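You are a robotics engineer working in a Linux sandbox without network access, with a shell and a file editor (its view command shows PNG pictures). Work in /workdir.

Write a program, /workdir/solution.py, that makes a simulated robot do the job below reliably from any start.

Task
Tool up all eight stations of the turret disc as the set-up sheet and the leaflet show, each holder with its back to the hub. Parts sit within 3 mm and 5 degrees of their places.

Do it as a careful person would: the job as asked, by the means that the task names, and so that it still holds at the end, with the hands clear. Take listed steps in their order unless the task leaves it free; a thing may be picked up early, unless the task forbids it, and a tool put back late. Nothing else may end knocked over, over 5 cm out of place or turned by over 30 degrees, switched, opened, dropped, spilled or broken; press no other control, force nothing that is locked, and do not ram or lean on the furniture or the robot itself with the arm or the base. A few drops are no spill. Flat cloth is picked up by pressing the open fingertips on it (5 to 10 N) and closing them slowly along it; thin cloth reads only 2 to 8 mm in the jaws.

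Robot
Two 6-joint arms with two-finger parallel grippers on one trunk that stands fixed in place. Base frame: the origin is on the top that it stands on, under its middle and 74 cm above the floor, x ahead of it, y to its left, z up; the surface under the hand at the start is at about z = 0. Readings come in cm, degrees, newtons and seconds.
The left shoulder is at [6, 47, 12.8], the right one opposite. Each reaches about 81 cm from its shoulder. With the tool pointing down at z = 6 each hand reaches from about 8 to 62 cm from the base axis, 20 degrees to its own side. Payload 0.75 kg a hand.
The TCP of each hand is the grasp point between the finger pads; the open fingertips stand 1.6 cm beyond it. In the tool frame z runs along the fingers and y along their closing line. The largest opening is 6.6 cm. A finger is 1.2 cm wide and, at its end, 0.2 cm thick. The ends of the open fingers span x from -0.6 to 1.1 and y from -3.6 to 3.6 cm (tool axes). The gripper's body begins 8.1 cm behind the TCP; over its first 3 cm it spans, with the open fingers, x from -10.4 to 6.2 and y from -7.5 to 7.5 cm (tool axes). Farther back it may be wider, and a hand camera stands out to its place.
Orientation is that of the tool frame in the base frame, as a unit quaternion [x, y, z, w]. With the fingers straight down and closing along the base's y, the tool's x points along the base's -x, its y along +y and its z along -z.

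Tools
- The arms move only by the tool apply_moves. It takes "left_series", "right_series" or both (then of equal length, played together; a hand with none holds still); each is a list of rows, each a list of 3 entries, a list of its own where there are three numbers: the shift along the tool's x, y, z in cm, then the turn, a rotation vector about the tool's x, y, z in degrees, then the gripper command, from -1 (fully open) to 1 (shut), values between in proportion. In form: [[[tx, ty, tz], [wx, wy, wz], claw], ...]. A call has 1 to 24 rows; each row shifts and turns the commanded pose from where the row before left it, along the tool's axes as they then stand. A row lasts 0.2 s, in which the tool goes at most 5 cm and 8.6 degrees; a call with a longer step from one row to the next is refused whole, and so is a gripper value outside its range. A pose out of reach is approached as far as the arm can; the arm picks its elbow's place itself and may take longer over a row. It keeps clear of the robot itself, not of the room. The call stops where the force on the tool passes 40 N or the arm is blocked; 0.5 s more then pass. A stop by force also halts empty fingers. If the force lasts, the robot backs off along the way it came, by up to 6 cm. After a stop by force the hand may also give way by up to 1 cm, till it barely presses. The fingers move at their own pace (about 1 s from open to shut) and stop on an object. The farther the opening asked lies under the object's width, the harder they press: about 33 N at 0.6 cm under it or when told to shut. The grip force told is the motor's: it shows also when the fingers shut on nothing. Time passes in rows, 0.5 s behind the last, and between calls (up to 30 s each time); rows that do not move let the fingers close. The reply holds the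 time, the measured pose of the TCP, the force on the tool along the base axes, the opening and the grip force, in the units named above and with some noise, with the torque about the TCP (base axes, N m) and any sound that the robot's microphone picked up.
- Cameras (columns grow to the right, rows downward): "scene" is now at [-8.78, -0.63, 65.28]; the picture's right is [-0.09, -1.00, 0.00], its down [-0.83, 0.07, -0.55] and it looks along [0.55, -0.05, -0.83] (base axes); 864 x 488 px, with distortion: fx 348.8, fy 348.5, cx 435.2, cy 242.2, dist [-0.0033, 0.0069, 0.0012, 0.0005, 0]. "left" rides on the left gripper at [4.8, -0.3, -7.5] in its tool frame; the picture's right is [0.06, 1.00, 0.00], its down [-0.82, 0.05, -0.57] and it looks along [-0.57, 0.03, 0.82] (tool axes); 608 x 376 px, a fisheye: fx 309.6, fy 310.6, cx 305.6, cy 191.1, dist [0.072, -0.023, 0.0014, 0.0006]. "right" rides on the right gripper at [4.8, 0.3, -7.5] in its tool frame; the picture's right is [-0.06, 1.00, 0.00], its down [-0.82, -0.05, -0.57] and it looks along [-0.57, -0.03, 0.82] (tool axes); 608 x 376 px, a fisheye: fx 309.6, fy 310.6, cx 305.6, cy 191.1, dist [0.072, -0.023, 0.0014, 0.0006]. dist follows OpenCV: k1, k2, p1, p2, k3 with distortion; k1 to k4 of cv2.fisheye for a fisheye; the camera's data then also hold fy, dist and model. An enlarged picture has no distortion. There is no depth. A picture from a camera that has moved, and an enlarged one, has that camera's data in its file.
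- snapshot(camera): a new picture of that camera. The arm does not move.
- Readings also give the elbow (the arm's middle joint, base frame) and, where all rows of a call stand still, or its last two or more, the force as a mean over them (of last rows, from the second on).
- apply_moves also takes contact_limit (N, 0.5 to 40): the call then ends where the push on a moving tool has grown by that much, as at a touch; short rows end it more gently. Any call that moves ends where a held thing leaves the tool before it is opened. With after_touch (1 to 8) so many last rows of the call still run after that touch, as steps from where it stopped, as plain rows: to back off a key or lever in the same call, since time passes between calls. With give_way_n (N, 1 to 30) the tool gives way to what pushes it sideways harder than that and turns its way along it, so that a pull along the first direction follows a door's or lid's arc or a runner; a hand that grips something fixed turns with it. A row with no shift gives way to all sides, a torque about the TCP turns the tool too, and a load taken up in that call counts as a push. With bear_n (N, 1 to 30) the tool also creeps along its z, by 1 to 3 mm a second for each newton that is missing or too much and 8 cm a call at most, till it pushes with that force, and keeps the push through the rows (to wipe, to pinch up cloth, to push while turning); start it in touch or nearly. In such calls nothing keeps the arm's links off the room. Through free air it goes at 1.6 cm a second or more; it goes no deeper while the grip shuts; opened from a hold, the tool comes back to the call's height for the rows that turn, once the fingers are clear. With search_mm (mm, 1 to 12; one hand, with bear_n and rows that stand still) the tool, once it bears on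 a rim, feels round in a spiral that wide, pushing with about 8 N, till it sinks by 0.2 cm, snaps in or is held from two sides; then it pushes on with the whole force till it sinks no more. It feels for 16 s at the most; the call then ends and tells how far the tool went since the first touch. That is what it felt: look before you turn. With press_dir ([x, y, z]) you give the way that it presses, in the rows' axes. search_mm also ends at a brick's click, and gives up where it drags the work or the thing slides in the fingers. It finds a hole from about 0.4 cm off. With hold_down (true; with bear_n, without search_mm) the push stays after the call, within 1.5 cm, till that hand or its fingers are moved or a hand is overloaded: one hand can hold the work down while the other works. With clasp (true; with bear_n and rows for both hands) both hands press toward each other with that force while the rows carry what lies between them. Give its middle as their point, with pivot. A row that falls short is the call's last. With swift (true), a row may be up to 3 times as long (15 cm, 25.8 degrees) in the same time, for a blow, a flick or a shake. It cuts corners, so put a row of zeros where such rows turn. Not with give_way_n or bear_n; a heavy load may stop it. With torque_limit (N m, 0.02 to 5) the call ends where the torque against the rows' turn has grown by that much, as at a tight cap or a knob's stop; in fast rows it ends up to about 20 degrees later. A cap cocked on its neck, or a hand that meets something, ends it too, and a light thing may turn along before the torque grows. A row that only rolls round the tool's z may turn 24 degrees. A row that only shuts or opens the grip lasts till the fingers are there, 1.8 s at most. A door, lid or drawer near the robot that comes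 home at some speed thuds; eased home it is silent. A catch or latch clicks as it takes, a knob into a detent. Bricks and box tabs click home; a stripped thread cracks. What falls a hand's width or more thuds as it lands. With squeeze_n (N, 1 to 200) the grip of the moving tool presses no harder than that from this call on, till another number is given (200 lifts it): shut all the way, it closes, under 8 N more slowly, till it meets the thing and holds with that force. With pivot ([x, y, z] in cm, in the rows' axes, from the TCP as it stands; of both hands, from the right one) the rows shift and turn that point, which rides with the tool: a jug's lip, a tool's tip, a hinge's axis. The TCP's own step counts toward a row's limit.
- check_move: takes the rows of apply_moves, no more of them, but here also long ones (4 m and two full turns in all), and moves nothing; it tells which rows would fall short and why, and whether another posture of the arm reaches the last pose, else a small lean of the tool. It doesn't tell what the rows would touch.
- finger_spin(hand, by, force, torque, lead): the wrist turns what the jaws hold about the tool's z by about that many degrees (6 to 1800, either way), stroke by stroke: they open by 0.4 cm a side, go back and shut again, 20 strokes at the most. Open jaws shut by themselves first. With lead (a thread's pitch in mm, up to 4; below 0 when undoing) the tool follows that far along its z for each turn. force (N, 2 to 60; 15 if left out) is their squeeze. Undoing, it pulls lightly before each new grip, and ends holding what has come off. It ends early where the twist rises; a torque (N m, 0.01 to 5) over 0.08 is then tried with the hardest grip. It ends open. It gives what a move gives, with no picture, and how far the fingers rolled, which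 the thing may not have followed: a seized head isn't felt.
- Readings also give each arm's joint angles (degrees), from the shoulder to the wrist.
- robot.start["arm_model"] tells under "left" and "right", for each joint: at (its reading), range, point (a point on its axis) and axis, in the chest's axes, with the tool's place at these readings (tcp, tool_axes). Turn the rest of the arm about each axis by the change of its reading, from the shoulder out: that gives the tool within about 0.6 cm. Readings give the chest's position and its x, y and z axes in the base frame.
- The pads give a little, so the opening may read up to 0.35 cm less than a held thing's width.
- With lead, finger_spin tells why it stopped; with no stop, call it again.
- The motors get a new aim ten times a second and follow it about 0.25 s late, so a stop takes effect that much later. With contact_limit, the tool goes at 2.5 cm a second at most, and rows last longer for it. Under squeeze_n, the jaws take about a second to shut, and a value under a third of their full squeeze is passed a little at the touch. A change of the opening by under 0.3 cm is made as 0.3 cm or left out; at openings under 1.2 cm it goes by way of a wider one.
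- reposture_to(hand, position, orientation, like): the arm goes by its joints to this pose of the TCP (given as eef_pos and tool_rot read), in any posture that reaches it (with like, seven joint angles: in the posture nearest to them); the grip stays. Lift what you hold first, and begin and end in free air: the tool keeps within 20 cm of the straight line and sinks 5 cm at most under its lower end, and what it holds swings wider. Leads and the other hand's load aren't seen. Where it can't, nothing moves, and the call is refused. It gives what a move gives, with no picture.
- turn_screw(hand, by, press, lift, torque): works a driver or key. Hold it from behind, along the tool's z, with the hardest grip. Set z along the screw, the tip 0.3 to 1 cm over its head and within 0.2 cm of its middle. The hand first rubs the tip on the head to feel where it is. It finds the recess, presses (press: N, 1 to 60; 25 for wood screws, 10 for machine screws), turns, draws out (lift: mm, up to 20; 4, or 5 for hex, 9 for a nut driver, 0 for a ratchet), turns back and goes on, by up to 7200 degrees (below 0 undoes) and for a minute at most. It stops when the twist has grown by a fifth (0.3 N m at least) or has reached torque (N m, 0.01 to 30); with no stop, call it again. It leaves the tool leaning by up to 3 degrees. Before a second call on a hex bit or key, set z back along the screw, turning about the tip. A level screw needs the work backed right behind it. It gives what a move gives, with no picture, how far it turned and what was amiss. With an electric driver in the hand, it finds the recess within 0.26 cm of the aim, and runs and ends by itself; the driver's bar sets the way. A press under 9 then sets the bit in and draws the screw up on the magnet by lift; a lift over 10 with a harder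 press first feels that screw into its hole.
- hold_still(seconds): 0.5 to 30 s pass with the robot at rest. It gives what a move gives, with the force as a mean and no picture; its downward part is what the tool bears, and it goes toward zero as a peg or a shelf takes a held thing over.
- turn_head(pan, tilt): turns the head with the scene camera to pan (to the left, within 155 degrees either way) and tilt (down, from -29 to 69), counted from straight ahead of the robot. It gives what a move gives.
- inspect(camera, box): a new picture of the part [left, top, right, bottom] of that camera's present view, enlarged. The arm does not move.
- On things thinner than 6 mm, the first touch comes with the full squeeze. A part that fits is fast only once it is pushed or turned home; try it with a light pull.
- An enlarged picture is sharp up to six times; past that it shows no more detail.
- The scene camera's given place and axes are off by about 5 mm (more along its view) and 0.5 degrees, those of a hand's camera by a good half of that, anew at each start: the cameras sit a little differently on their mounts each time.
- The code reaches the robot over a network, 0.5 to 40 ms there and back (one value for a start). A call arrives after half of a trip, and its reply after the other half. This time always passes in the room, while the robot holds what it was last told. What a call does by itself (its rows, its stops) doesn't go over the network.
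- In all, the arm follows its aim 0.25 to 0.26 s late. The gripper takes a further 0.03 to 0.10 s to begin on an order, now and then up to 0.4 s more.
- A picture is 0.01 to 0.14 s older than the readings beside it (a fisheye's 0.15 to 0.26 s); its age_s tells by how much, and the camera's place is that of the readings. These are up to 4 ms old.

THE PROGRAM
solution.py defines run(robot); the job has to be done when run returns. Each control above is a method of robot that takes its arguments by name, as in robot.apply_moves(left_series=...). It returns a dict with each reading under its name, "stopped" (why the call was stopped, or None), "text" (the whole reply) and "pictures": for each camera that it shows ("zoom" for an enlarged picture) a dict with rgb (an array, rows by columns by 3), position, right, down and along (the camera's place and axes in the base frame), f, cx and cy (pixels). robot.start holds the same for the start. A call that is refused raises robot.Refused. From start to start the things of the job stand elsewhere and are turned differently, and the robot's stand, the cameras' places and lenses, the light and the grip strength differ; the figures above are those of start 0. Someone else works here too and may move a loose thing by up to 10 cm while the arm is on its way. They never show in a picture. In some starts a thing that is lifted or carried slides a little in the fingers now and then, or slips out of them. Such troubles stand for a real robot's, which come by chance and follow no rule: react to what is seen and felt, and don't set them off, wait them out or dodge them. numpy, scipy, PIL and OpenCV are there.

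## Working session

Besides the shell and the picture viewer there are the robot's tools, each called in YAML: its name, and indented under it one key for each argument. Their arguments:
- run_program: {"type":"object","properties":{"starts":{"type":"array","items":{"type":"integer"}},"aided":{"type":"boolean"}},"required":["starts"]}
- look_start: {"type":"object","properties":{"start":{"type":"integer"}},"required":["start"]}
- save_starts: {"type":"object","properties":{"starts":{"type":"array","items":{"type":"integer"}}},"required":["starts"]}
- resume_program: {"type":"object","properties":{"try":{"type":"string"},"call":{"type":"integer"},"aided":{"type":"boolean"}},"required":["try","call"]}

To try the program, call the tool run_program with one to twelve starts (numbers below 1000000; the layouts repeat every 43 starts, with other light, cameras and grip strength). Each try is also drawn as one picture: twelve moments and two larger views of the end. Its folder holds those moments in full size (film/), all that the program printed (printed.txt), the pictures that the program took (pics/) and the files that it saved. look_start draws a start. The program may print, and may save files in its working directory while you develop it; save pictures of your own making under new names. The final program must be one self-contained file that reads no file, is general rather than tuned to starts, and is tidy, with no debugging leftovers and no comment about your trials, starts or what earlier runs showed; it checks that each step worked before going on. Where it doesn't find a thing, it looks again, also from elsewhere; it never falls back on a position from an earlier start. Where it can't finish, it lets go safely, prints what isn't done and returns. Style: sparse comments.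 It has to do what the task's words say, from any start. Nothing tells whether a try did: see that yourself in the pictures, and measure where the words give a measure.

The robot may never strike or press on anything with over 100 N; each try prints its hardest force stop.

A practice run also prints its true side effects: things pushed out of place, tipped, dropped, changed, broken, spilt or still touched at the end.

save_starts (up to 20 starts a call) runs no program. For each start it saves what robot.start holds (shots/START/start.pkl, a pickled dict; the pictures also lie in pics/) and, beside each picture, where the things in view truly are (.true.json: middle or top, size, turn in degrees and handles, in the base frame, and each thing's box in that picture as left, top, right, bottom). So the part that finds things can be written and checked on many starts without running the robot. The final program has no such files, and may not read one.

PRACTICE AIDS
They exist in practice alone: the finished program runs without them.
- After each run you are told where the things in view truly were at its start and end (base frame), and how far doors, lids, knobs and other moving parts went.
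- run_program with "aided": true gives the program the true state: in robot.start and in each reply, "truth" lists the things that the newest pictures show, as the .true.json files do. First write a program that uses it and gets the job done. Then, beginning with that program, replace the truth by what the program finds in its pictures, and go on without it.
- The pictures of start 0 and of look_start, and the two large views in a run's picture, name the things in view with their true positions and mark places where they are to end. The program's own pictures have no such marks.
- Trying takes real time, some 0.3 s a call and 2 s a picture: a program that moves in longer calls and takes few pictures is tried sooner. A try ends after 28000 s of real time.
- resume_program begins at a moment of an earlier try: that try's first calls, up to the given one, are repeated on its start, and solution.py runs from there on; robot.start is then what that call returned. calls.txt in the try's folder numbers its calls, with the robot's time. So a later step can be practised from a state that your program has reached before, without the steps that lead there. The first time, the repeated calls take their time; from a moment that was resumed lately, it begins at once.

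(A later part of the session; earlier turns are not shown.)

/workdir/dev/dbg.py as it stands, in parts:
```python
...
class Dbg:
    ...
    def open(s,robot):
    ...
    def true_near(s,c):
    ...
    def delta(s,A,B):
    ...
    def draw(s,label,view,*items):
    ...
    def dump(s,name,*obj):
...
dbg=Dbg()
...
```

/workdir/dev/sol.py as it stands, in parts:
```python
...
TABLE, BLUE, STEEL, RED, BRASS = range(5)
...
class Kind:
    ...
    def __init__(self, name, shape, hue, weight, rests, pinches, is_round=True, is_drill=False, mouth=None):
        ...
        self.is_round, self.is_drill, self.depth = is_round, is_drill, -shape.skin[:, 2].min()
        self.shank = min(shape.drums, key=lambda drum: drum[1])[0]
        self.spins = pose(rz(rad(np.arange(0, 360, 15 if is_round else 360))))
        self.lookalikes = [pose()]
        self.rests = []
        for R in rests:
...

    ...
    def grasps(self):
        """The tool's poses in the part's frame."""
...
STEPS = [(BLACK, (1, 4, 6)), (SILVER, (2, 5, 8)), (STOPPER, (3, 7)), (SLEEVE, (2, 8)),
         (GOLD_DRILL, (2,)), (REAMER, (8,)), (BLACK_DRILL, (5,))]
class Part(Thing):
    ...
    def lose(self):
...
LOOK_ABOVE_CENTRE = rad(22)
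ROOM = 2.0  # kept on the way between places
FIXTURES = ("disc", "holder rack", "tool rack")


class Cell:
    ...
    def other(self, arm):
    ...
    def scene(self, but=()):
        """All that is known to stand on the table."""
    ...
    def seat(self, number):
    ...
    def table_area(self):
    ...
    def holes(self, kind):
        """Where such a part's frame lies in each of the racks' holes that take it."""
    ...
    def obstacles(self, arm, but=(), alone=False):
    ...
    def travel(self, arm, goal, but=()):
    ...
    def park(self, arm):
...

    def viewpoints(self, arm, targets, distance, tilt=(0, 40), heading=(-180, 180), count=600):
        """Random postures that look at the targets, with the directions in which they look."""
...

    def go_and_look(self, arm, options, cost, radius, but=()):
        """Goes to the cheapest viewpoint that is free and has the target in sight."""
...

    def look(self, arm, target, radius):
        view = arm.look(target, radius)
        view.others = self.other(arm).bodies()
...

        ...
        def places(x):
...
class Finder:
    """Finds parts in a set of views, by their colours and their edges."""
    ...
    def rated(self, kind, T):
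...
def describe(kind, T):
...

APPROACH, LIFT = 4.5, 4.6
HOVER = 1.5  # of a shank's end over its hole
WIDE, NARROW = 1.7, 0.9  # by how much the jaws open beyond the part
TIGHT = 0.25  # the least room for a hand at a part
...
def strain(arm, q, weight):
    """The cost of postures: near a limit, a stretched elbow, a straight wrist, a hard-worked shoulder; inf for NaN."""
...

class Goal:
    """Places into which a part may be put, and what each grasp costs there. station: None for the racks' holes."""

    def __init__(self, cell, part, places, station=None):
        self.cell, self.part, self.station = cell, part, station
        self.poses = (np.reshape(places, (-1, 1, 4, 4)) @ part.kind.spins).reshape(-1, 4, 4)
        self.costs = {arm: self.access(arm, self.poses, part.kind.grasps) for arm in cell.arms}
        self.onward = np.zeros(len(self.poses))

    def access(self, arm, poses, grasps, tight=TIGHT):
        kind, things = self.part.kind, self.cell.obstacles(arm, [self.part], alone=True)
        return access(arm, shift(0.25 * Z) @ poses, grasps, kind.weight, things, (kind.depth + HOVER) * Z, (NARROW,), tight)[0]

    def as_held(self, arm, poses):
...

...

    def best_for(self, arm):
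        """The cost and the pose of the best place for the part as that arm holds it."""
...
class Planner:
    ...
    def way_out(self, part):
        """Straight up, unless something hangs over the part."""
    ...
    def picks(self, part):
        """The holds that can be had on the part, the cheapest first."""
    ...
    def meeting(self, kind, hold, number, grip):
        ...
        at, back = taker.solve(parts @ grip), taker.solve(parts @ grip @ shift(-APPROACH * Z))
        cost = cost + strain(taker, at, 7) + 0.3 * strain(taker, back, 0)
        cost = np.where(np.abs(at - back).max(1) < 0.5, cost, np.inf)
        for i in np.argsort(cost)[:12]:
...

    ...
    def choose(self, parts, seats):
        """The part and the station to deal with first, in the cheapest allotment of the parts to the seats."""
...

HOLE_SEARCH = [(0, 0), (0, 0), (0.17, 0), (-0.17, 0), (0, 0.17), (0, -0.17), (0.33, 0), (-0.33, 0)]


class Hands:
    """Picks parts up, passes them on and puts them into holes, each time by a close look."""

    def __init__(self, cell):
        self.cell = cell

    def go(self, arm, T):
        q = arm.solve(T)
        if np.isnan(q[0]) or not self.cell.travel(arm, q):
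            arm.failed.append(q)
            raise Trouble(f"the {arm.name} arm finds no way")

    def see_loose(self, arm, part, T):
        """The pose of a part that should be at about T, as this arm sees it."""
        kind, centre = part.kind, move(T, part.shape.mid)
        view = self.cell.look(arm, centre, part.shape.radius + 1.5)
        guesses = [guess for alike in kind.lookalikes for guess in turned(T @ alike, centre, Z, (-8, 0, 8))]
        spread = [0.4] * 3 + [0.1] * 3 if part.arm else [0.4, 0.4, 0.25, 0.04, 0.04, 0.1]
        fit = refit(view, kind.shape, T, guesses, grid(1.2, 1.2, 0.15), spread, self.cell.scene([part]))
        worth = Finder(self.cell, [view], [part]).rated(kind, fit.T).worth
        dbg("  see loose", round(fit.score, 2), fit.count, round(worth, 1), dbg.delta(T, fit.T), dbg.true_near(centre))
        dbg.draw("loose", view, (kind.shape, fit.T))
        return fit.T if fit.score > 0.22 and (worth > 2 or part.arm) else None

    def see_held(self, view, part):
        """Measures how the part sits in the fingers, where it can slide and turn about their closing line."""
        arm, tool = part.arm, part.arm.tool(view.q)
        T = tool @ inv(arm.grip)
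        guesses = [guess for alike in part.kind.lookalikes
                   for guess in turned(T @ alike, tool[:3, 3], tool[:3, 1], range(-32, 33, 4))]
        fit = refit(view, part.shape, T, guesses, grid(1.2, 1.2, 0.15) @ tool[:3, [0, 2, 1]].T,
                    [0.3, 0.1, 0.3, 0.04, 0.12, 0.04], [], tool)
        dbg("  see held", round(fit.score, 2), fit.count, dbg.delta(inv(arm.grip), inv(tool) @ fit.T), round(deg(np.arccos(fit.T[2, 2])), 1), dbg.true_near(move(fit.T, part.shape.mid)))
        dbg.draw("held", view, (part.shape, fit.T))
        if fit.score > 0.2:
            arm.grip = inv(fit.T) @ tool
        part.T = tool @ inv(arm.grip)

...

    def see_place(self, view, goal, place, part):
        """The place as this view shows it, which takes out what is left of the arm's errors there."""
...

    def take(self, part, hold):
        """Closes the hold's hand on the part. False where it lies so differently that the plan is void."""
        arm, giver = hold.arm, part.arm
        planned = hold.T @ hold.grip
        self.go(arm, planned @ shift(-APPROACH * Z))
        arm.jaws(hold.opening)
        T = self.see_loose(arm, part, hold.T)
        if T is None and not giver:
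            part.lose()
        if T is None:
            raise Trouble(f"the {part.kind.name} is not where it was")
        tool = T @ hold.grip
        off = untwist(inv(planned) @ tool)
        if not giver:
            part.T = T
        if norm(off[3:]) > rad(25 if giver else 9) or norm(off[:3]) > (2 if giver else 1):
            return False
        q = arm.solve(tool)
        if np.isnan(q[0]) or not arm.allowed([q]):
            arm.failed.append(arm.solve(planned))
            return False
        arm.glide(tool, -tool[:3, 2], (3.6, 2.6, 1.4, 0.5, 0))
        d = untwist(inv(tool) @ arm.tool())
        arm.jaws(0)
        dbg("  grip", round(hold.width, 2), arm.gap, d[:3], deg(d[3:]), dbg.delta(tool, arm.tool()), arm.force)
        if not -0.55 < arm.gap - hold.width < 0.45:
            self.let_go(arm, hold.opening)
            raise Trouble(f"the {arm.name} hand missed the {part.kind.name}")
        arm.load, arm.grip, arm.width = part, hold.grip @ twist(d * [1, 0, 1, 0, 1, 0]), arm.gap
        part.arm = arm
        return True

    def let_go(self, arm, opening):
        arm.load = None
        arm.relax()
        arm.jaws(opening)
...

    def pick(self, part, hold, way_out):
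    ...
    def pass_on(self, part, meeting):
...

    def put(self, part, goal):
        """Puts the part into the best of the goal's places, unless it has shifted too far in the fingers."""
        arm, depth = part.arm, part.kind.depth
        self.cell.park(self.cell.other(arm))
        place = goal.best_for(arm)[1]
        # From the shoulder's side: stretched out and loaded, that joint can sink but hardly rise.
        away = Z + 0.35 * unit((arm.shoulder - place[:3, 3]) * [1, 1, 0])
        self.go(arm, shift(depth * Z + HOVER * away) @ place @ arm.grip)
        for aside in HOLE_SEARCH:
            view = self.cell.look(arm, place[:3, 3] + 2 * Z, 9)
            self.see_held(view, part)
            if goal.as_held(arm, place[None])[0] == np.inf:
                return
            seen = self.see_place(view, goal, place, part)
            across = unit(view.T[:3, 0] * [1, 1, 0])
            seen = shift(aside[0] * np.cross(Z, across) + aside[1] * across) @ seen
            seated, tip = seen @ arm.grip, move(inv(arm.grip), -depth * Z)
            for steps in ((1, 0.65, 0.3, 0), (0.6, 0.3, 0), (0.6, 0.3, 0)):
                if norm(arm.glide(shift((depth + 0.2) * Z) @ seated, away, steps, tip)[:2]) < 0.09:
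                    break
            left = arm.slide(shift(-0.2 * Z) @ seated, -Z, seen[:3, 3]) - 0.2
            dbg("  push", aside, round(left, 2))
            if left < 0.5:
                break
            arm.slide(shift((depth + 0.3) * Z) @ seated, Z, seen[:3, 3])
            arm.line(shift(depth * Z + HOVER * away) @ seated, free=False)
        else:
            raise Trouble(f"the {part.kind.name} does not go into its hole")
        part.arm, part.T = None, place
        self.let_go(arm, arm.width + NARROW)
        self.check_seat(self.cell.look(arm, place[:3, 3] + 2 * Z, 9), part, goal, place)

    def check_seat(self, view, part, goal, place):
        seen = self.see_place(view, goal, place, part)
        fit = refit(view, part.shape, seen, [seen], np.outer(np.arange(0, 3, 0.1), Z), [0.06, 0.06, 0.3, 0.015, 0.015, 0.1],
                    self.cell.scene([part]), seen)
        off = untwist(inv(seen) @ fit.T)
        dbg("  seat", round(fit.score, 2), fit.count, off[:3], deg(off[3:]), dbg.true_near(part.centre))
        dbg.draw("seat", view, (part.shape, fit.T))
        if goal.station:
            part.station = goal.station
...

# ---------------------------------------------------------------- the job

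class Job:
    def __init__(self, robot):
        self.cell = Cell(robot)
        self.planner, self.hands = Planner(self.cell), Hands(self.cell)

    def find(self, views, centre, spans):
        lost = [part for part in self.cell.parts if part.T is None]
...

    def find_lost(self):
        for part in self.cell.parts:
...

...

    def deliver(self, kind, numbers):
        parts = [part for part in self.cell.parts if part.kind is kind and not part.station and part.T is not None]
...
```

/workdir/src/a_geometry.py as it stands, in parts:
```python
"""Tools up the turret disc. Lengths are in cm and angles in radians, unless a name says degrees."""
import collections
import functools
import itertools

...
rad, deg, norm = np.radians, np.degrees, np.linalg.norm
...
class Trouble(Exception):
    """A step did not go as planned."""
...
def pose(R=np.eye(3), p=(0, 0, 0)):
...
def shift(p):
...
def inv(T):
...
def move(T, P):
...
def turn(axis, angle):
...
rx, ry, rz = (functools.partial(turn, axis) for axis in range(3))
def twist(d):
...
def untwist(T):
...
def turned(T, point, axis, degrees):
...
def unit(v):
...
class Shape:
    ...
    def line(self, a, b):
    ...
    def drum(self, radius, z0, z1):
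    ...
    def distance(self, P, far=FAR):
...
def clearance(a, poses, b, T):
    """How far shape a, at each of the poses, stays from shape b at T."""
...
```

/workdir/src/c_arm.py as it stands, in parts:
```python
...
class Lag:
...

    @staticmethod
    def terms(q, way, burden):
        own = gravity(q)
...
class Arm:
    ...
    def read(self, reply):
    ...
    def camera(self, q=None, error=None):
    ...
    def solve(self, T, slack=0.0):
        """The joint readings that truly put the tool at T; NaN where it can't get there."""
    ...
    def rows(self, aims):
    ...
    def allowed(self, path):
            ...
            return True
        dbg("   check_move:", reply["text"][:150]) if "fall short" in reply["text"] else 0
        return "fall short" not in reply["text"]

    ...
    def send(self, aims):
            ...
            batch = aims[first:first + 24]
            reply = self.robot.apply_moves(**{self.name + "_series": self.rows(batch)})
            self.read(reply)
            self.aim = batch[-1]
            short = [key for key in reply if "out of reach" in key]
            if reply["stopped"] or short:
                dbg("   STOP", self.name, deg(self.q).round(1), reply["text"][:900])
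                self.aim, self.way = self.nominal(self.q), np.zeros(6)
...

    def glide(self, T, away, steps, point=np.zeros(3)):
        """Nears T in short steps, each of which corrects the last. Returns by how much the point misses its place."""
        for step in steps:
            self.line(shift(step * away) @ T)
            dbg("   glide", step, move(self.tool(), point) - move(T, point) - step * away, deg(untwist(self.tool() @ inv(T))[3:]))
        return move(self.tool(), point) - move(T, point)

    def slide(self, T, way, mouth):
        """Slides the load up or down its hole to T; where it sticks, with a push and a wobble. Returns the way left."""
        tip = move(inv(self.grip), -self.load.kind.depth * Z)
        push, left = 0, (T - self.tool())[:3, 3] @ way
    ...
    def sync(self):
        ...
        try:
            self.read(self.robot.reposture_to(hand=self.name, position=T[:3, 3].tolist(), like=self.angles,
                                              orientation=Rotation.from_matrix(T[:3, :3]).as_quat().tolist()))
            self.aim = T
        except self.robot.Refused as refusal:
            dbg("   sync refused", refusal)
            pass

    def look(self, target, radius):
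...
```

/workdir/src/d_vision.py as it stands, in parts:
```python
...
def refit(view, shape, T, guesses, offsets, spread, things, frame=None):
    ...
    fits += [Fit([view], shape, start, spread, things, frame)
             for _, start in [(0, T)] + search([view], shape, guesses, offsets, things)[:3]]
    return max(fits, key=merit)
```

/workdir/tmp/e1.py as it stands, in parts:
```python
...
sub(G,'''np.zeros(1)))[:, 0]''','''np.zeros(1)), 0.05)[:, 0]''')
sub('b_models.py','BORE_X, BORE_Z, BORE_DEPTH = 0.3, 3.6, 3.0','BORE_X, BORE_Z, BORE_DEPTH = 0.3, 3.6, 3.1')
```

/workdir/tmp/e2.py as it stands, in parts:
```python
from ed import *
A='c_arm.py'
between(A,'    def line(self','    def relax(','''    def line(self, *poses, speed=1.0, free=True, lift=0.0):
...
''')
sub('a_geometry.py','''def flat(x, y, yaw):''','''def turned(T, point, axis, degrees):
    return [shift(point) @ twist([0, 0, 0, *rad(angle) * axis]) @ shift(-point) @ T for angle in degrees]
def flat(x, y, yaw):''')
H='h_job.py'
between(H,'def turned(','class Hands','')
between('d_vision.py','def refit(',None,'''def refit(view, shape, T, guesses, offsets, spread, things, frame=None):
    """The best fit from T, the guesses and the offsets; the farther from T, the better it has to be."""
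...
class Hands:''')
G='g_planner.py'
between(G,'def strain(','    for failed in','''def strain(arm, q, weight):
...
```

```bash
cd /workdir/tmp && cp -r ../src src_before_recover && cat > e3.py <<'E'
from ed import *
# planner
sub('g_planner.py','''class Goal:
    """Places into which a part may be put, and what each grasp costs there. station: None for the racks' holes."""

    def __init__(self, cell, part, places, station=None):
        self.cell, self.part, self.station = cell, part, station
        self.poses = (np.reshape(places, (-1, 1, 4, 4)) @ part.kind.spins).reshape(-1, 4, 4)
        self.costs = {arm: self.access(arm, self.poses, part.kind.grasps) for arm in cell.arms}
        self.onward = np.zeros(len(self.poses))

    def access(self, arm, poses, grasps, tight=TIGHT):
        kind, things = self.part.kind, self.cell.obstacles(arm, [self.part], alone=True)
        return access(arm, shift(0.25 * Z) @ poses, grasps, kind.weight, things, (kind.depth + HOVER) * Z, (NARROW,), tight)[0]
''','''def blindness(arm, kind, grips):
    """The cost of grips from which the hand's camera sees a round part end-on, or the hole under a part not at all."""
    seen = inv(grips @ arm.mount)
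    ray = unit(move(seen, -(kind.depth + HOVER) * Z))
    end_on = rad(26) - np.arccos(np.abs((ray * seen[:, :3, 2]).sum(1)))
    aside = np.abs(np.arctan2(ray[:, 1], ray[:, 2])) - rad(27)
    return np.minimum((kind.is_round + kind.is_drill) * (end_on.clip(0) / rad(14)) ** 2 + (aside.clip(0) / rad(8)) ** 2, 6)


class Goal:
    """Places into which a part may be put, and what each grasp costs there. station: None away from the disc."""

    def __init__(self, cell, part, places, station=None):
        self.cell, self.part, self.station = cell, part, station
        self.poses = (np.reshape(places, (-1, 1, 4, 4)) @ part.kind.spins).reshape(-1, 4, 4)
        self.onward = np.zeros(len(self.poses))

    @functools.cached_property
    def costs(self):
        return {arm: self.access(arm, self.poses, self.part.kind.grasps) for arm in self.cell.arms}

    def access(self, arm, poses, grasps, tight=TIGHT):
        kind, things = self.part.kind, self.cell.obstacles(arm, [self.part], alone=True)
        costs, _ = access(arm, shift(0.25 * Z) @ poses, grasps, kind.weight, things, (kind.depth + HOVER) * Z, (NARROW,), tight)
        return costs + blindness(arm, kind, grasps.grips)
''')
sub('g_planner.py','''        cost = cost + strain(taker, at, 7) + 0.3 * strain(taker, back, 0)
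''','''        lever = parts[:, :3, :3] @ (kind.balance - hold.grip[:3, 3])
        pivoting = kind.weight * np.abs((np.cross(lever, Z) * (parts @ hold.grip)[:, :3, 1]).sum(1)) / 100
        cost = cost + strain(taker, at, 7) + 0.3 * strain(taker, back, 0) + 15 * (pivoting - 0.06).clip(0)
''')
sub('g_planner.py','''    @staticmethod
    def partners(''','''    def table(self, part):
        """Ways to lay the part on the bare table."""
        spots, things = grid(12, 36, 4) + [24, 0, 0], self.cell.scene([part])
        for thing in things:
            spots = spots[thing.shape.distance(move(inv(thing.T), spots + 3 * Z), 8) > part.shape.radius + 1.5]
        spots = self.cell.rng.permutation(spots)[:12]
        return Goal(self.cell, part, shift(spots)[:, None] @ [T for T in part.kind.rests if T[2, 2] < 0.99 or part.kind.stands])

    @staticmethod
    def partners(''')
sub('b_models.py','''        self.shank = min(shape.drums, key=lambda drum: drum[1])[0]
''','''        self.shank = min(shape.drums, key=lambda drum: drum[1])[0]
        self.balance, self.stands = shape.mid if is_round else np.array([0.5, 0, 1.3]), mouth is not None or hue == RED
        self.least_score = 0.3 if is_drill else 0.38
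''')
sub('d_vision.py','search([view], shape, guesses, offsets, things)[:3]]','search([view], shape, guesses, offsets, things)[:5]]')
# arm
sub('c_arm.py','''    def glide(self, T, away, steps, point=np.zeros(3)):
        """Nears T in short steps, each of which corrects the last. Returns by how much the point misses its place."""
        for step in steps:
            self.line(shift(step * away) @ T)
            dbg("   glide", step, move(self.tool(), point) - move(T, point) - step * away, deg(untwist(self.tool() @ inv(T))[3:]))
        return move(self.tool(), point) - move(T, point)
''','''    def glide(self, T, away, steps, point=np.zeros(3)):
        """Nears T in short steps, each of which corrects the last. Returns by how much the point misses its place."""
        for step in steps:
            self.line(shift(step * away) @ T)
            miss = move(self.tool(), point) - move(T, point) - step * away
            dbg("   glide", step, miss, deg(untwist(self.tool() @ inv(T))[3:]))
            if step < steps[0] and norm(miss) > (1.0 if self.load else 0.5):
                raise Trouble(f"something is in the way of the {self.name} hand")
        return miss
''')
sub('c_arm.py','''        dbg("   check_move:", reply["text"][:150]) if "fall short" in reply["text"] else 0
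''','''        dbg.when("fall short" in reply["text"], "   check_move:", reply["text"][:150])
''')
sub('c_arm.py','''            self.read(self.robot.reposture_to(hand=self.name, position=T[:3, 3].tolist(), like=self.angles,
                                              orientation=Rotation.from_matrix(T[:3, :3]).as_quat().tolist()))
            self.aim = T
        except self.robot.Refused as refusal:
            dbg("   sync refused", refusal)
            pass
''','''            self.read(self.robot.reposture_to(hand=self.name, position=T[:3, 3].tolist(), like=self.angles,
                                              orientation=Rotation.from_matrix(T[:3, :3]).as_quat().tolist()))
        except self.robot.Refused:
            dbg("   sync refused")
            return
        self.aim = T
''')
sub('c_arm.py','''            reply = self.robot.apply_moves(**{self.name + "_series": self.rows(batch)})
            self.read(reply)
''','''            try:
                reply = self.robot.apply_moves(**{self.name + "_series": self.rows(batch)})
            except self.robot.Refused as refusal:
                raise Trouble(f"a move of the {self.name} arm was refused: {refusal}") from refusal
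            self.read(reply)
''')
sub('e_cell.py','''    def viewpoints(self''','''    def back_off(self, arm):
        """Takes the hand out of a tight place: upward with a load, or else along its fingers."""
        load, T = arm.load and (arm.load.shape, arm.grip), arm.tool()
        if arm.clearance(arm.q[None], self.obstacles(arm), arm.gap, load)[0] < 1:
            arm.line(shift(LIFT * Z if load else -APPROACH * T[:3, 2]) @ T, free=False)

    def viewpoints(self''')
sub('e_cell.py','''    def look(self, arm, target, radius):
''','''    def look_closely(self, arm, part):
        """A view of the part from somewhere new, slanting down on it."""
        options = self.viewpoints(arm, part.centre, (15, 23), (25, 55), count=1200)
        alike = (unit(options[1] - part.centre) @ unit(arm.camera()[:3, 3] - part.centre)).clip(0.8)
        return self.go_and_look(arm, options, 5 * alike + self.rng.uniform(0, 0.3, len(alike)), 9, [part])

    def look(self, arm, target, radius):
''')
sub('e_cell.py','''ROOM = 2.0  # kept on the way between places
''','''ROOM = 2.0  # kept on the way between places
APPROACH, LIFT = 4.5, 4.6
''')
sub('g_planner.py','APPROACH, LIFT = 4.5, 4.6\n','')
between('h_job.py','HOLE_SEARCH =','    def see_place(','''HOLE_SEARCH = [(0, 0), (0, 0), (0.17, 0), (-0.17, 0), (0, 0.17), (0, -0.17), (0.33, 0), (-0.33, 0)]
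GOOD_SCORE = 0.55


def slips(part, T, degrees):
    """Poses that a held part may have taken: turned about the closing line, and about its shank if held by that."""
    tool, by_shank = T @ part.arm.grip, not part.kind.is_round and 1.3 < part.arm.width < 1.9
    spins = np.arange(-degrees, degrees + 1, 8) if by_shank else [0]
    return [guess for spun in T @ pose(rz(rad(spins))) for alike in part.kind.lookalikes
            for guess in turned(spun @ alike, tool[:3, 3], tool[:3, 1], range(-degrees, degrees + 1, 4))]


def misfit(T, place):
    """How far a part at T is from that place, in cm and in degrees."""
    off = untwist(inv(place) @ T)
    return norm(off[:3]), deg(norm(off[3:]))


class Hands:
    """Picks parts up, passes them on and puts them into holes, each time by a close look."""

    def __init__(self, cell):
        self.cell = cell

    def go(self, arm, T):
        q = arm.solve(T)
        if np.isnan(q[0]) or not self.cell.travel(arm, q):
            arm.failed.append(q)
            raise Trouble(f"the {arm.name} arm finds no way")

    def see_loose(self, view, part, T):
        """The pose of a part that should lie at about T; None if the view doesn't show it."""
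        kind, centre = part.kind, move(T, part.shape.mid)
        for span, degrees in ((1.2, 8), (3, 32)):
            guesses = [guess for alike in kind.lookalikes
                       for guess in turned(T @ alike, centre, Z, range(-degrees, degrees + 1, 8))]
            fit = refit(view, kind.shape, T, guesses, grid(span, span, 0.15), [0.4, 0.4, 0.25, 0.04, 0.04, 0.1],
                        self.cell.scene([part]))
            if fit.score > GOOD_SCORE or kind.is_drill and fit.score > kind.least_score:
                break
        worth = Finder(self.cell, [view], [part]).rated(kind, fit.T).worth
        dbg("  see loose", round(fit.score, 2), fit.count, round(worth, 1), dbg.delta(T, fit.T), dbg.true_near(centre))
        dbg.draw("loose", view, (kind.shape, fit.T))
        return fit.T if fit.score > kind.least_score and worth > 2 else None

    def see_offered(self, view, part, T):
        """The pose of a part that the other hand holds at about T; None if the view doesn't show it."""
        fit = refit(view, part.shape, T, slips(part, T, 8), grid(1.5, 1.5, 0.15) @ view.T[:3, :3].T, [0.4] * 3 + [0.08] * 3, [])
        dbg("  see offered", round(fit.score, 2), fit.count, dbg.delta(T, fit.T), dbg.true_near(move(T, part.shape.mid)))
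        dbg.draw("offered", view, (part.shape, fit.T))
        return fit.T if fit.score > part.kind.least_score else None

    def see_held(self, view, part):
        """Measures how the part sits in the fingers, where it can slide and turn."""
        arm, tool = part.arm, part.arm.tool(view.q)
        T = tool @ inv(arm.grip)
        for span, degrees in ((1.2, 32), (2.4, 72)):
            fit = refit(view, part.shape, T, slips(part, T, degrees), grid(span, span, 0.15) @ tool[:3, [0, 2, 1]].T,
                        [0.3, 0.1, 0.3, 0.04, 0.12, 0.04], self.cell.scene(), tool)
            if fit.score > (part.kind.least_score if part.kind.is_drill else GOOD_SCORE):
                break
        dbg("  see held", round(fit.score, 2), fit.count, dbg.delta(inv(arm.grip), inv(tool) @ fit.T), round(deg(np.arccos(fit.T[2, 2])), 1), dbg.true_near(move(fit.T, part.shape.mid)))
        dbg.draw("held", view, (part.shape, fit.T))
        if fit.score > part.kind.least_score:
            arm.grip = inv(fit.T) @ tool
        part.T = tool @ inv(arm.grip)

    def check_load(self, part):
        arm = part.arm
        part.T = arm.tool() @ inv(arm.grip)
        if arm.gap < 0.6:
            arm.load = part.arm = None
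            part.lose()
            raise Trouble(f"the {part.kind.name} has slipped out of the {arm.name} hand")
        self.see_held(self.cell.look(arm, part.centre, part.shape.radius + 1.5), part)

''')
between('h_job.py','    def take(','    def let_go(','''    def take(self, part, hold):
        """Closes the hold's hand on the part. False where it lies so differently that the plan is void."""
        arm, giver = hold.arm, part.arm
        planned = hold.T @ hold.grip
        self.go(arm, planned @ shift(-APPROACH * Z))
        arm.jaws(hold.opening)
        view = self.cell.look(arm, move(hold.T, part.shape.mid), part.shape.radius + 1.5)
        T = (self.see_offered if giver else self.see_loose)(view, part, hold.T)
        if not giver:
            if T is None:
                part.lose()
                raise Trouble(f"the {part.kind.name} is not where it was")
            part.T = T
            if np.greater(misfit(T @ hold.grip, planned), (1, 9)).any():
                return False
        arm.failed.append(arm.solve(planned))
        if T is None or np.greater(misfit(T @ hold.grip, planned), (1.8, 10)).any():
            return False
        tool = T @ hold.grip
        q = arm.solve(tool)
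        if np.isnan(q[0]) or not arm.allowed([q]):
            return False
        arm.glide(tool, -tool[:3, 2], (3.6, 2.6, 1.4, 0.5, 0))
        d = untwist(inv(tool) @ arm.tool())
        arm.jaws(0)
        dbg("  grip", round(hold.width, 2), arm.gap, d[:3], deg(d[3:]), dbg.delta(tool, arm.tool()), arm.force)
        if not -0.55 < arm.gap - hold.width < 0.45:
            self.let_go(arm, hold.opening)
            raise Trouble(f"the {arm.name} hand missed the {part.kind.name}")
        arm.load, arm.grip, arm.width = part, hold.grip @ twist(d * [1, 0, 1, 0, 1, 0]), arm.gap
        part.arm = arm
        arm.failed.pop()
        return True

''')
between('h_job.py','    def put(','# ---------------------------------------------------------------- the job','''    def put(self, part, goal):
        """Puts the part into the best of the goal's places, unless it has shifted too far in the fingers."""
        arm, depth = part.arm, part.kind.depth
        self.cell.park(self.cell.other(arm))
        place = goal.best_for(arm)[1]
        # From the shoulder's side: stretched out and loaded, that joint can sink but hardly rise.
        away = Z + 0.35 * unit((arm.shoulder - place[:3, 3]) * [1, 1, 0])
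        self.go(arm, shift(depth * Z + HOVER * away) @ place @ arm.grip)
        for aside in HOLE_SEARCH:
            view = self.cell.look(arm, place[:3, 3] + 2 * Z, 9)
            self.see_held(view, part)
            if goal.as_held(arm, place[None])[0] == np.inf:
                return
            seen = self.see_place(view, goal, place, part)
            across = unit(view.T[:3, 0] * [1, 1, 0])
            seen = shift(aside[0] * np.cross(Z, across) + aside[1] * across) @ seen
            seated, tip = seen @ arm.grip, move(inv(arm.grip), -depth * Z)
            for steps in ((1, 0.65, 0.3, 0), (0.6, 0.3, 0), (0.6, 0.3, 0)):
                if norm(arm.glide(shift((depth + 0.2) * Z) @ seated, away, steps, tip)[:2]) < 0.09:
                    break
            left = arm.slide(shift(-0.2 * Z) @ seated, -Z, seen[:3, 3]) - 0.2
            dbg("  push", aside, round(left, 2))
            if left < 0.5 and self.is_in_hole(part, goal, place):
                break
            arm.slide(shift((depth + 0.3) * Z) @ seated, Z, seen[:3, 3])
            arm.line(shift(depth * Z + HOVER * away) @ seated, free=False)
        else:
            arm.failed.append(arm.solve(place @ arm.grip))
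            raise Trouble(f"the {part.kind.name} does not go into its hole")
        part.arm, part.T = None, place
        self.let_go(arm, arm.width + NARROW)
        self.check_seat(arm, part, goal, place)

    def is_in_hole(self, part, goal, place):
        """Whether the held part went down its hole with the hand, and did not just give way in the fingers."""
        view = self.cell.look(part.arm, place[:3, 3] + 2 * Z, 9)
        self.see_held(view, part)
        off, tilt = misfit(part.T, self.see_place(view, goal, place, part))
        dbg("  in hole", round(off, 2), round(tilt, 1))
        return off < 0.7 and tilt < 9

    def check_seat(self, arm, part, goal, place):
        """Makes sure that the part, let go, sits at its place; only then it counts as seated."""
        for attempt in range(3):
            view = self.cell.look_closely(arm, part) if attempt else self.cell.look(arm, place[:3, 3] + 2 * Z, 9)
            seen = self.see_place(view, goal, place, part)
            fit = refit(view, part.shape, seen, [seen], np.outer(np.arange(0, 3, 0.1), Z),
                        [0.06, 0.06, 0.3, 0.015, 0.015, 0.1], self.cell.scene([part]), seen)
            dbg("  seat", round(fit.score, 2), fit.count, dbg.delta(seen, fit.T), dbg.true_near(part.centre))
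            dbg.draw("seat", view, (part.shape, fit.T))
            if fit.score > part.kind.least_score and np.less(misfit(fit.T, seen), (0.27, 4.5)).all():
                part.T = place
                if goal.station:
                    part.station = goal.station
                    self.cell.stacks[goal.station].append(part)
                return
        part.T = place @ inv(seen) @ fit.T
        if fit.score < part.kind.least_score:
            part.lose()
        raise Trouble(f"the {part.kind.name} does not sit in its place")

    def lay_down(self, part, goal):
        arm = part.arm
        cost, place = goal.best_for(arm)
        if cost == np.inf:
            raise Trouble(f"there is no room to lay the {part.kind.name} down")
        self.go(arm, shift(LIFT * Z) @ place @ arm.grip)
        self.check_load(part)
        arm.glide(place @ arm.grip, Z, (3, 1.5, 0.5, 0.1))
        part.arm, part.T = None, place
        self.let_go(arm, arm.width + NARROW)


''')
between('h_job.py','    def deliver(',None,'''    def bring(self, part, goal):
        """Plans anew after each pick and each pass, until the part is in one of the goal's places."""
        for _ in range(12):
            plan = self.planner.plan(part, self.planner.picks(part), goal)
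            dbg("PLAN", part.kind.name, goal.station, describe(part.kind, part.T), dbg.plan(plan))
            if plan.first is None and part.arm:
                self.hands.lay_down(part, self.planner.table(part))
            elif plan.first is None:
                part.lose()
                raise Trouble(f"there is no way to take the {part.kind.name} to its place")
            elif not part.arm:
                self.hands.pick(part, plan.first, self.planner.way_out(part))
            elif plan.meeting:
                self.hands.pass_on(part, plan.meeting)
            else:
                self.hands.put(part, plan.goal)
                if plan.goal is goal and not part.arm:
                    return
        raise Trouble(f"the {part.kind.name} did not get to its place")

    def deliver(self, kind, numbers):
        parts = [part for part in self.cell.parts if part.kind is kind and not part.station and part.T is not None]
        if not parts:
            raise Trouble(f"no {kind.name} was found")
        part, number = self.planner.choose(parts, {number: self.cell.seat(number) for number in numbers})
        self.bring(part, Goal(self.cell, part, self.cell.seat(number), number))

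    def recover(self):
        """Takes stock after a trouble, and gets the hands into free air."""
        for arm in sorted(self.cell.arms, key=lambda arm: bool(arm.load and arm.load.arm is arm)):
            with contextlib.suppress(Trouble):
                arm.relax()
                if arm.load and arm.load.arm is not arm:
                    self.hands.let_go(arm, arm.width + NARROW)
                elif arm.load:
                    arm.jaws(0)
                    arm.width = arm.gap
                    self.hands.check_load(arm.load)
            with contextlib.suppress(Trouble):
                self.cell.back_off(arm)

    def attempt(self, action, times):
        """Repeats the action after a trouble, so many times at the most."""
        for _ in range(times):
            try:
                action()
                return True
            except Trouble as trouble:
                dbg("TROUBLE", trouble)
                self.trouble = trouble
                self.recover()
        return False

    def set_up(self):
        self.find(self.cell.set_up(), *self.cell.table_area())
        dbg.dump("setup", self.cell)

    def step(self):
        kind, numbers = self.next_step()
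        if not any(arm.load for arm in self.cell.arms):
            self.find_lost(kind)
        self.deliver(kind, numbers)

    def clear_hands(self):
        for arm in self.cell.arms:
            if arm.load:
                self.hands.lay_down(arm.load, self.planner.table(arm.load))
        for arm in self.cell.arms:
            self.cell.park(arm)

    def run(self):
        going = self.attempt(self.set_up, 3)
        while going and self.next_step():
            going = self.attempt(self.step, 8)
        self.attempt(self.clear_hands, 3)
        for kind, numbers in STEPS:
            for number in self.lacking(kind, numbers):
                print(f"Not done: the {kind.name} of station {number}.")
        print("All eight stations are tooled up." if going else f"Stopped because {self.trouble}.")
''')
sub('h_job.py','''        self.planner, self.hands = Planner(self.cell), Hands(self.cell)
''','''        self.planner, self.hands = Planner(self.cell), Hands(self.cell)
        self.trouble, self.searched = None, False
''')
between('h_job.py','    def find_lost(','    def bring(','''    def find_lost(self, kind):
        """Looks for lost parts where they were last seen; then all over the table, if one of that kind is missing."""
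        for part in self.cell.parts:
            if part.T is None and part.last_seen.any():
                self.search(part.last_seen, (14, 14))
                part.last_seen = np.zeros(3)
        if any(part.T is None and part.kind is kind for part in self.cell.parts):
            self.search(*self.cell.table_area())

    def lacking(self, kind, numbers):
        return [number for number in numbers if not any(part.kind is kind for part in self.cell.stacks[number])]

    def next_step(self):
        """The kind of part that is due, and the stations that still lack one."""
        return next(((kind, self.lacking(kind, numbers)) for kind, numbers in STEPS if self.lacking(kind, numbers)), None)

''')
sub('h_job.py','self.trouble, self.searched = None, False','self.trouble = None')
sub('a_geometry.py','import collections\n','import collections\nimport contextlib\n')
E
python3 e3.py && cd .. && python3 - <<'E'
s=open('dev/dbg.py').read()
s=s.replace("    pics=0\n","    pics=0\n    def when(s,c,*a):\n        if c: s(*a)\n",1)
open('dev/dbg.py','w').write(s)
E
python3 build.py && cd dev && OPENBLAS_NUM_THREADS=1 python3 t_plan.py 30 5; python3 -m pyflakes sol.py 2>&1 | head
```

```text
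30 [32.  5.] 18s 1:1 6:1 4:9(l3.0>r1.2) | 2:1 5:2 8:2 | 3:2 7:4 | 2:2 8:3 | 2:0 | 8:1 | 5:1 |
5 [37.  0.] 20s 6:3 1:6(l1.6>r3.6) 4:7(l1.6>r3.6) | 8:1 2:3 5:5 | 3:2 7:4 | 2:2 8:2 | 2:0 | 8:1 | 5:1 |
python3.13: No module named pyflakes
```

run_program:
  starts: [30,5,3,9,17,6]
  aided: true

```text
start 30: the program ran to its end; ended at 1250 s after 1002 calls; force stops 0; side effects: none; picture: runs/028_start30/film.png
truly, at the start (base frame, cm): black turning holder middle [18.5, 32.3, 2.8], turned 8.0 degrees; black turning holder middle [30.0, 28.0, 3.6], turned -90.0 degrees; black turning holder middle [46.8, 36.6, 1.8], turned 82.0 degrees; silver boring holder middle [23.0, 39.1, 3.9], turned -90.0 degrees; silver boring holder middle [30.0, 39.1, 3.9], turned -90.0 degrees; silver boring holder middle [44.0, 18.7, 3.3], turned 170.0 degrees; red station stopper middle [40.9, -34.5, 2.4], turned -114.0 degrees; red station stopper middle [13.4, -19.2, 2.4], turned -113.0 degrees; brass sleeve middle [45.3, -27.9, 1.9], turned 33.0 degrees; brass sleeve middle [41.5, -19.4, 1.9], turned -18.0 degrees; gold spot drill middle [25.5, -29.0, 4.3], turned -90.0 degrees; long reamer middle [32.5, -29.0, 6.2], turned -90.0 degrees; thick black drill middle [32.5, -35.0, 5.7], turned -90.0 degrees; set-up sheet middle [60.3, -21.7, 13.3], turned -86.0 degrees; leaflet middle [59.8, 36.0, 13.3], turned -86.0 degrees
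truly, at the end (base frame, cm): black turning holder middle [40.1, -3.1, 7.0], turned -46.0 degrees; black turning holder middle [40.1, 13.0, 7.0], turned 45.0 degrees; black turning holder middle [20.6, 5.0, 7.0], turned -180.0 degrees; silver boring holder middle [41.8, 5.0, 7.3], turned 0.0 degrees; silver boring holder middle [25.1, -1.9, 7.3], turned -135.0 degrees; silver boring holder middle [25.0, 11.9, 7.3], turned 136.0 degrees; red station stopper middle [32.0, -4.4, 6.4], turned 111.0 degrees; red station stopper middle [32.0, 14.4, 6.4], turned -173.0 degrees; brass sleeve middle [25.2, -1.9, 9.9], turned -120.0 degrees; brass sleeve middle [25.1, 11.8, 9.9], turned -75.0 degrees; gold spot drill middle [25.2, -1.8, 11.5], turned -43.0 degrees; long reamer middle [25.1, 11.8, 13.4], turned -178.0 degrees; thick black drill middle [41.7, 5.0, 12.9], turned -165.0 degrees; leaflet middle [59.8, 36.0, 13.3], turned -86.0 degrees
All eight stations are tooled up.

start 5: the program ran to its end; ended at 867 s after 694 calls; force stops 0; side effects: none; picture: runs/028_start5/film.png
truly, at the start (base frame, cm): black turning holder middle [31.8, 52.1, 1.8], turned 126.0 degrees; black turning holder middle [35.0, 23.0, 3.6], turned -90.0 degrees; black turning holder middle [49.1, 30.6, 1.8], turned -86.0 degrees; silver boring holder middle [6.2, 26.4, 3.3], turned 58.0 degrees; silver boring holder middle [35.0, 34.1, 3.9], turned -90.0 degrees; silver boring holder middle [42.0, 34.1, 3.9], turned -90.0 degrees; red station stopper middle [16.8, -17.4, 2.4], turned -125.0 degrees; red station stopper middle [24.0, -14.6, 2.4], turned -2.0 degrees; brass sleeve middle [50.6, 15.1, 1.9], turned 174.0 degrees; brass sleeve middle [21.6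, -27.4, 1.9], turned -67.0 degrees; gold spot drill middle [30.5, -34.0, 4.3], turned -90.0 degrees; long reamer middle [37.5, -34.0, 6.2], turned -90.0 degrees; thick black drill middle [37.5, -40.0, 5.7], turned -90.0 degrees; leaflet middle [67.0, 23.4, 13.3], turned -92.0 degrees; set-up sheet middle [60.9, -23.8, 13.3], turned -89.0 degrees
truly, at the end (base frame, cm): black turning holder middle [45.0, -8.1, 7.0], turned -45.0 degrees; black turning holder middle [45.1, 8.0, 7.0], turned 45.0 degrees; black turning holder middle [25.6, 0.0, 7.0], turned 180.0 degrees; silver boring holder middle [15.9, 24.5, 3.3], turned 20.0 degrees; silver boring holder middle [35.0, 34.1, 3.9], turned -90.0 degrees; silver boring holder middle [30.0, 7.0, 7.3], turned 135.0 degrees; red station stopper middle [16.8, -17.4, 2.4], turned -125.0 degrees; red station stopper middle [24.0, -14.6, 2.4], turned -2.0 degrees; brass sleeve middle [50.6, 15.1, 1.9], turned 174.0 degrees; brass sleeve middle [21.6, -27.4, 1.9], turned -67.0 degrees; gold spot drill middle [30.5, -34.0, 4.3], turned -90.0 degrees; long reamer middle [37.5, -34.0, 6.2], turned -90.0 degrees; thick black drill middle [37.5, -40.0, 5.7], turned -90.0 degrees
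Not done: the silver holder of station 2.
Not done: the silver holder of station 5.
Not done: the red stopper of station 3.
Not done: the red stopper of station 7.
Not done: the brass sleeve of station 2.
Not done: the brass sleeve of station 8.
Not done: the gold drill of station 2.
Not done: the reamer of station 8.
Not done: the black drill of station 5.
Stopped because the right arm finds no way.

start 3: the program ran to its end; ended at 791 s after 588 calls; force stops 11, the hardest at 40 N; side effects: tu bore1 is still touched; picture: runs/028_start3/film.png
truly, at the start (base frame, cm): black turning holder middle [11.5, 14.3, 1.8], turned 152.0 degrees; black turning holder middle [35.0, 18.0, 3.6], turned -90.0 degrees; black turning holder middle [38.0, 42.6, 1.3], turned 67.0 degrees; silver boring holder middle [28.0, 29.1, 3.9], turned -90.0 degrees; silver boring holder middle [35.0, 29.1, 3.9], turned -90.0 degrees; silver boring holder middle [42.0, 29.1, 3.9], turned -90.0 degrees; red station stopper middle [49.3, -32.9, 2.4], turned 135.0 degrees; red station stopper middle [35.6, -51.4, 2.4], turned 83.0 degrees; brass sleeve middle [17.0, -37.2, 1.9], turned 60.0 degrees; brass sleeve middle [16.0, -15.7, 1.9], turned 69.0 degrees; gold spot drill middle [30.5, -39.0, 4.3], turned -90.0 degrees; long reamer middle [37.5, -39.0, 6.2], turned -90.0 degrees; thick black drill middle [37.5, -45.0, 5.7], turned -90.0 degrees; set-up sheet middle [65.6, -26.8, 13.3], turned -95.0 degrees
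truly, at the end (base frame, cm): black turning holder middle [45.0, -13.1, 7.0], turned -45.0 degrees; black turning holder middle [45.1, 3.0, 7.0], turned 45.0 degrees; black turning holder middle [25.6, -5.0, 7.0], turned -180.0 degrees; silver boring holder middle [30.0, -11.9, 7.3], turned -135.0 degrees; silver boring holder middle [44.3, -6.0, 13.4], turned -2.0 degrees; silver boring holder middle [30.1, 1.9, 7.3], turned 135.0 degrees; red station stopper middle [49.3, -32.9, 2.4], turned 135.0 degrees; red station stopper middle [35.6, -51.4, 2.4], turned 83.0 degrees; brass sleeve middle [17.0, -37.2, 1.9], turned 60.0 degrees; brass sleeve middle [16.0, -15.7, 1.9], turned 69.0 degrees; gold spot drill middle [30.5, -39.0, 4.3], turned -90.0 degrees; long reamer middle [37.5, -39.0, 6.2], turned -90.0 degrees; thick black drill middle [37.5, -45.0, 5.7], turned -90.0 degrees; leaflet middle [59.9, 19.1, 13.3], turned -86.0 degrees; set-up sheet middle [65.6, -26.8, 13.3], turned -95.0 degrees
Not done: the silver holder of station 5.
Not done: the red stopper of station 3.
Not done: the red stopper of station 7.
Not done: the brass sleeve of station 2.
Not done: the brass sleeve of station 8.
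Not done: the gold drill of station 2.
Not done: the reamer of station 8.
Not done: the black drill of station 5.
Stopped because the left arm stopped: stopped in row 3 (left hand): the force on the tool passed its limit at 40 N (the readings are from after the stop); the commanded pose is now the measured one.

start 9: the program ran to its end; ended at 2009 s after 1275 calls; force stops 0; side effects: none; picture: runs/028_start9/film.png
truly, at the start (base frame, cm): black turning holder middle [14.8, 21.0, 1.8], turned -56.0 degrees; black turning holder middle [30.0, 28.0, 3.6], turned -90.0 degrees; black turning holder middle [45.9, 34.8, 1.8], turned 61.0 degrees; silver boring holder middle [7.8, 26.4, 3.3], turned 112.0 degrees; silver boring holder middle [30.0, 39.1, 3.9], turned -90.0 degrees; silver boring holder middle [44.6, 19.7, 3.3], turned 176.0 degrees; red station stopper middle [41.9, -9.6, 2.4], turned 73.0 degrees; red station stopper middle [5.7, -30.4, 2.4], turned -168.0 degrees; brass sleeve middle [20.4, -15.3, 1.9], turned 29.0 degrees; brass sleeve middle [41.1, -30.1, 1.9], turned -96.0 degrees; gold spot drill middle [25.5, -29.0, 4.3], turned -90.0 degrees; long reamer middle [32.5, -29.0, 6.2], turned -90.0 degrees; thick black drill middle [32.5, -35.0, 5.7], turned -90.0 degrees; set-up sheet middle [58.4, -21.7, 13.3], turned -89.0 degrees; leaflet middle [61.7, 33.4, 13.3], turned -91.0 degrees
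truly, at the end (base frame, cm): black turning holder middle [13.3, 17.0, 1.8], turned 130.0 degrees; black turning holder middle [40.0, 13.1, 7.0], turned 45.0 degrees; black turning holder middle [45.9, 34.8, 1.8], turned 61.0 degrees; silver boring holder middle [7.8, 26.4, 3.3], turned 112.0 degrees; silver boring holder middle [30.0, 39.1, 3.9], turned -90.0 degrees; silver boring holder middle [44.6, 19.7, 3.3], turned 176.0 degrees; red station stopper middle [41.9, -9.6, 2.4], turned 73.0 degrees; red station stopper middle [5.7, -30.4, 2.4], turned -168.0 degrees; brass sleeve middle [20.4, -15.3, 1.9], turned 29.0 degrees; brass sleeve middle [41.1, -30.1, 1.9], turned -96.0 degrees; gold spot drill middle [25.5, -29.0, 4.3], turned -90.0 degrees; long reamer middle [32.5, -29.0, 6.2], turned -90.0 degrees; thick black drill middle [32.5, -35.0, 5.7], turned -90.0 degrees; leaflet middle [61.7, 33.4, 13.3], turned -91.0 degrees
Not done: the black holder of station 1.
Not done: the black holder of station 4.
Not done: the silver holder of station 2.
Not done: the silver holder of station 5.
Not done: the silver holder of station 8.
Not done: the red stopper of station 3.
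Not done: the red stopper of station 7.
Not done: the brass sleeve of station 2.
Not done: the brass sleeve of station 8.
Not done: the gold drill of station 2.
Not done: the reamer of station 8.
Not done: the black drill of station 5.
Stopped because the black holder did not get to its place.

start 17: the program ran to its end; ended at 1159 s after 953 calls; force stops 0; side effects: none; picture: runs/028_start17/film.png
truly, at the start (base frame, cm): black turning holder middle [14.3, 10.6, 1.8], turned 105.0 degrees; black turning holder middle [30.0, 28.0, 3.6], turned -90.0 degrees; black turning holder middle [44.6, 34.3, 3.8], turned -172.0 degrees; silver boring holder middle [10.1, 22.3, 3.3], turned -139.0 degrees; silver boring holder middle [30.0, 39.1, 3.9], turned -90.0 degrees; silver boring holder middle [37.0, 39.1, 3.9], turned -90.0 degrees; red station stopper middle [40.3, -24.3, 2.4], turned -91.0 degrees; red station stopper middle [15.6, -14.0, 2.4], turned -5.0 degrees; brass sleeve middle [42.6, -12.4, 1.9], turned -118.0 degrees; brass sleeve middle [43.8, -29.5, 1.9], turned -130.0 degrees; gold spot drill middle [25.5, -29.0, 4.3], turned -90.0 degrees; long reamer middle [32.5, -29.0, 6.2], turned -90.0 degrees; thick black drill middle [32.5, -35.0, 5.7], turned -90.0 degrees; set-up sheet middle [59.5, -16.2, 13.3], turned -88.0 degrees; leaflet middle [57.3, 31.1, 13.3], turned -91.0 degrees; masking tape middle [63.0, -51.0, 1.3], turned -90.0 degrees
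truly, at the end (base frame, cm): black turning holder middle [20.6, 5.0, 7.0], turned -180.0 degrees; black turning holder middle [40.0, 13.1, 7.0], turned 45.0 degrees; black turning holder middle [40.0, -3.1, 7.0], turned -45.0 degrees; silver boring holder middle [41.8, 5.0, 7.3], turned 0.0 degrees; silver boring holder middle [25.1, -2.0, 7.3], turned -135.0 degrees; silver boring holder middle [25.1, 11.9, 7.3], turned 135.0 degrees; red station stopper middle [32.0, -4.4, 6.4], turned 164.0 degrees; red station stopper middle [32.0, 14.4, 6.4], turned 25.0 degrees; brass sleeve middle [25.2, -1.9, 9.9], turned -90.0 degrees; brass sleeve middle [25.1, 11.8, 9.9], turned -159.0 degrees; gold spot drill middle [25.2, -1.9, 11.5], turned -135.0 degrees; long reamer middle [25.1, 11.8, 13.4], turned 179.0 degrees; thick black drill middle [41.7, 5.0, 12.9], turned -175.0 degrees; leaflet middle [57.3, 31.1, 13.3], turned -91.0 degrees
All eight stations are tooled up.

start 6: the program ran to its end; ended at 1458 s after 1121 calls; force stops 0; side effects: tu reamer is still touched; picture: runs/028_start6/film.png
truly, at the start (base frame, cm): black turning holder middle [20.3, 30.2, 1.8], turned 39.0 degrees; black turning holder middle [35.0, 13.0, 3.6], turned -90.0 degrees; black turning holder middle [52.6, 9.8, 3.8], turned 163.0 degrees; silver boring holder middle [15.8, 25.6, 3.3], turned 158.0 degrees; silver boring holder middle [35.0, 24.1, 3.9], turned -90.0 degrees; silver boring holder middle [49.9, 22.4, 3.3], turned 170.0 degrees; red station stopper middle [25.3, -46.5, 2.4], turned -43.0 degrees; red station stopper middle [49.4, -22.3, 2.4], turned 102.0 degrees; brass sleeve middle [20.1, -19.9, 1.9], turned -85.0 degrees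; brass sleeve middle [48.7, -37.4, 1.9], turned 54.0 degrees; gold spot drill middle [30.5, -44.0, 4.3], turned -90.0 degrees; long reamer middle [37.5, -44.0, 6.2], turned -90.0 degrees; thick black drill middle [37.5, -50.0, 5.7], turned -90.0 degrees; set-up sheet middle [65.6, -32.0, 13.3], turned -87.0 degrees; leaflet middle [65.3, 19.7, 13.3], turned -90.0 degrees
truly, at the end (base frame, cm): black turning holder middle [45.1, -1.9, 7.0], turned 45.0 degrees; black turning holder middle [45.1, -18.0, 7.0], turned -44.0 degrees; black turning holder middle [25.6, -10.0, 7.0], turned 180.0 degrees; silver boring holder middle [46.8, -10.0, 7.3], turned 0.0 degrees; silver boring holder middle [30.0, -3.1, 7.3], turned 135.0 degrees; silver boring holder middle [30.1, -17.0, 7.3], turned -135.0 degrees; red station stopper middle [37.0, -19.4, 6.4], turned 47.0 degrees; red station stopper middle [37.0, -0.6, 6.4], turned 91.0 degrees; brass sleeve middle [30.1, -3.1, 9.9], turned 150.0 degrees; brass sleeve middle [30.1, -16.9, 9.9], turned 72.0 degrees; gold spot drill middle [30.1, -16.9, 11.5], turned -94.0 degrees; long reamer middle [22.5, -2.0, 17.7], turned 114.0 degrees; thick black drill middle [37.5, -50.0, 5.7], turned -90.0 degrees; leaflet middle [65.3, 19.7, 13.3], turned -90.0 degrees
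Not done: the reamer of station 8.
Not done: the black drill of station 5.
Stopped because there is no room to lay the reamer down.
```

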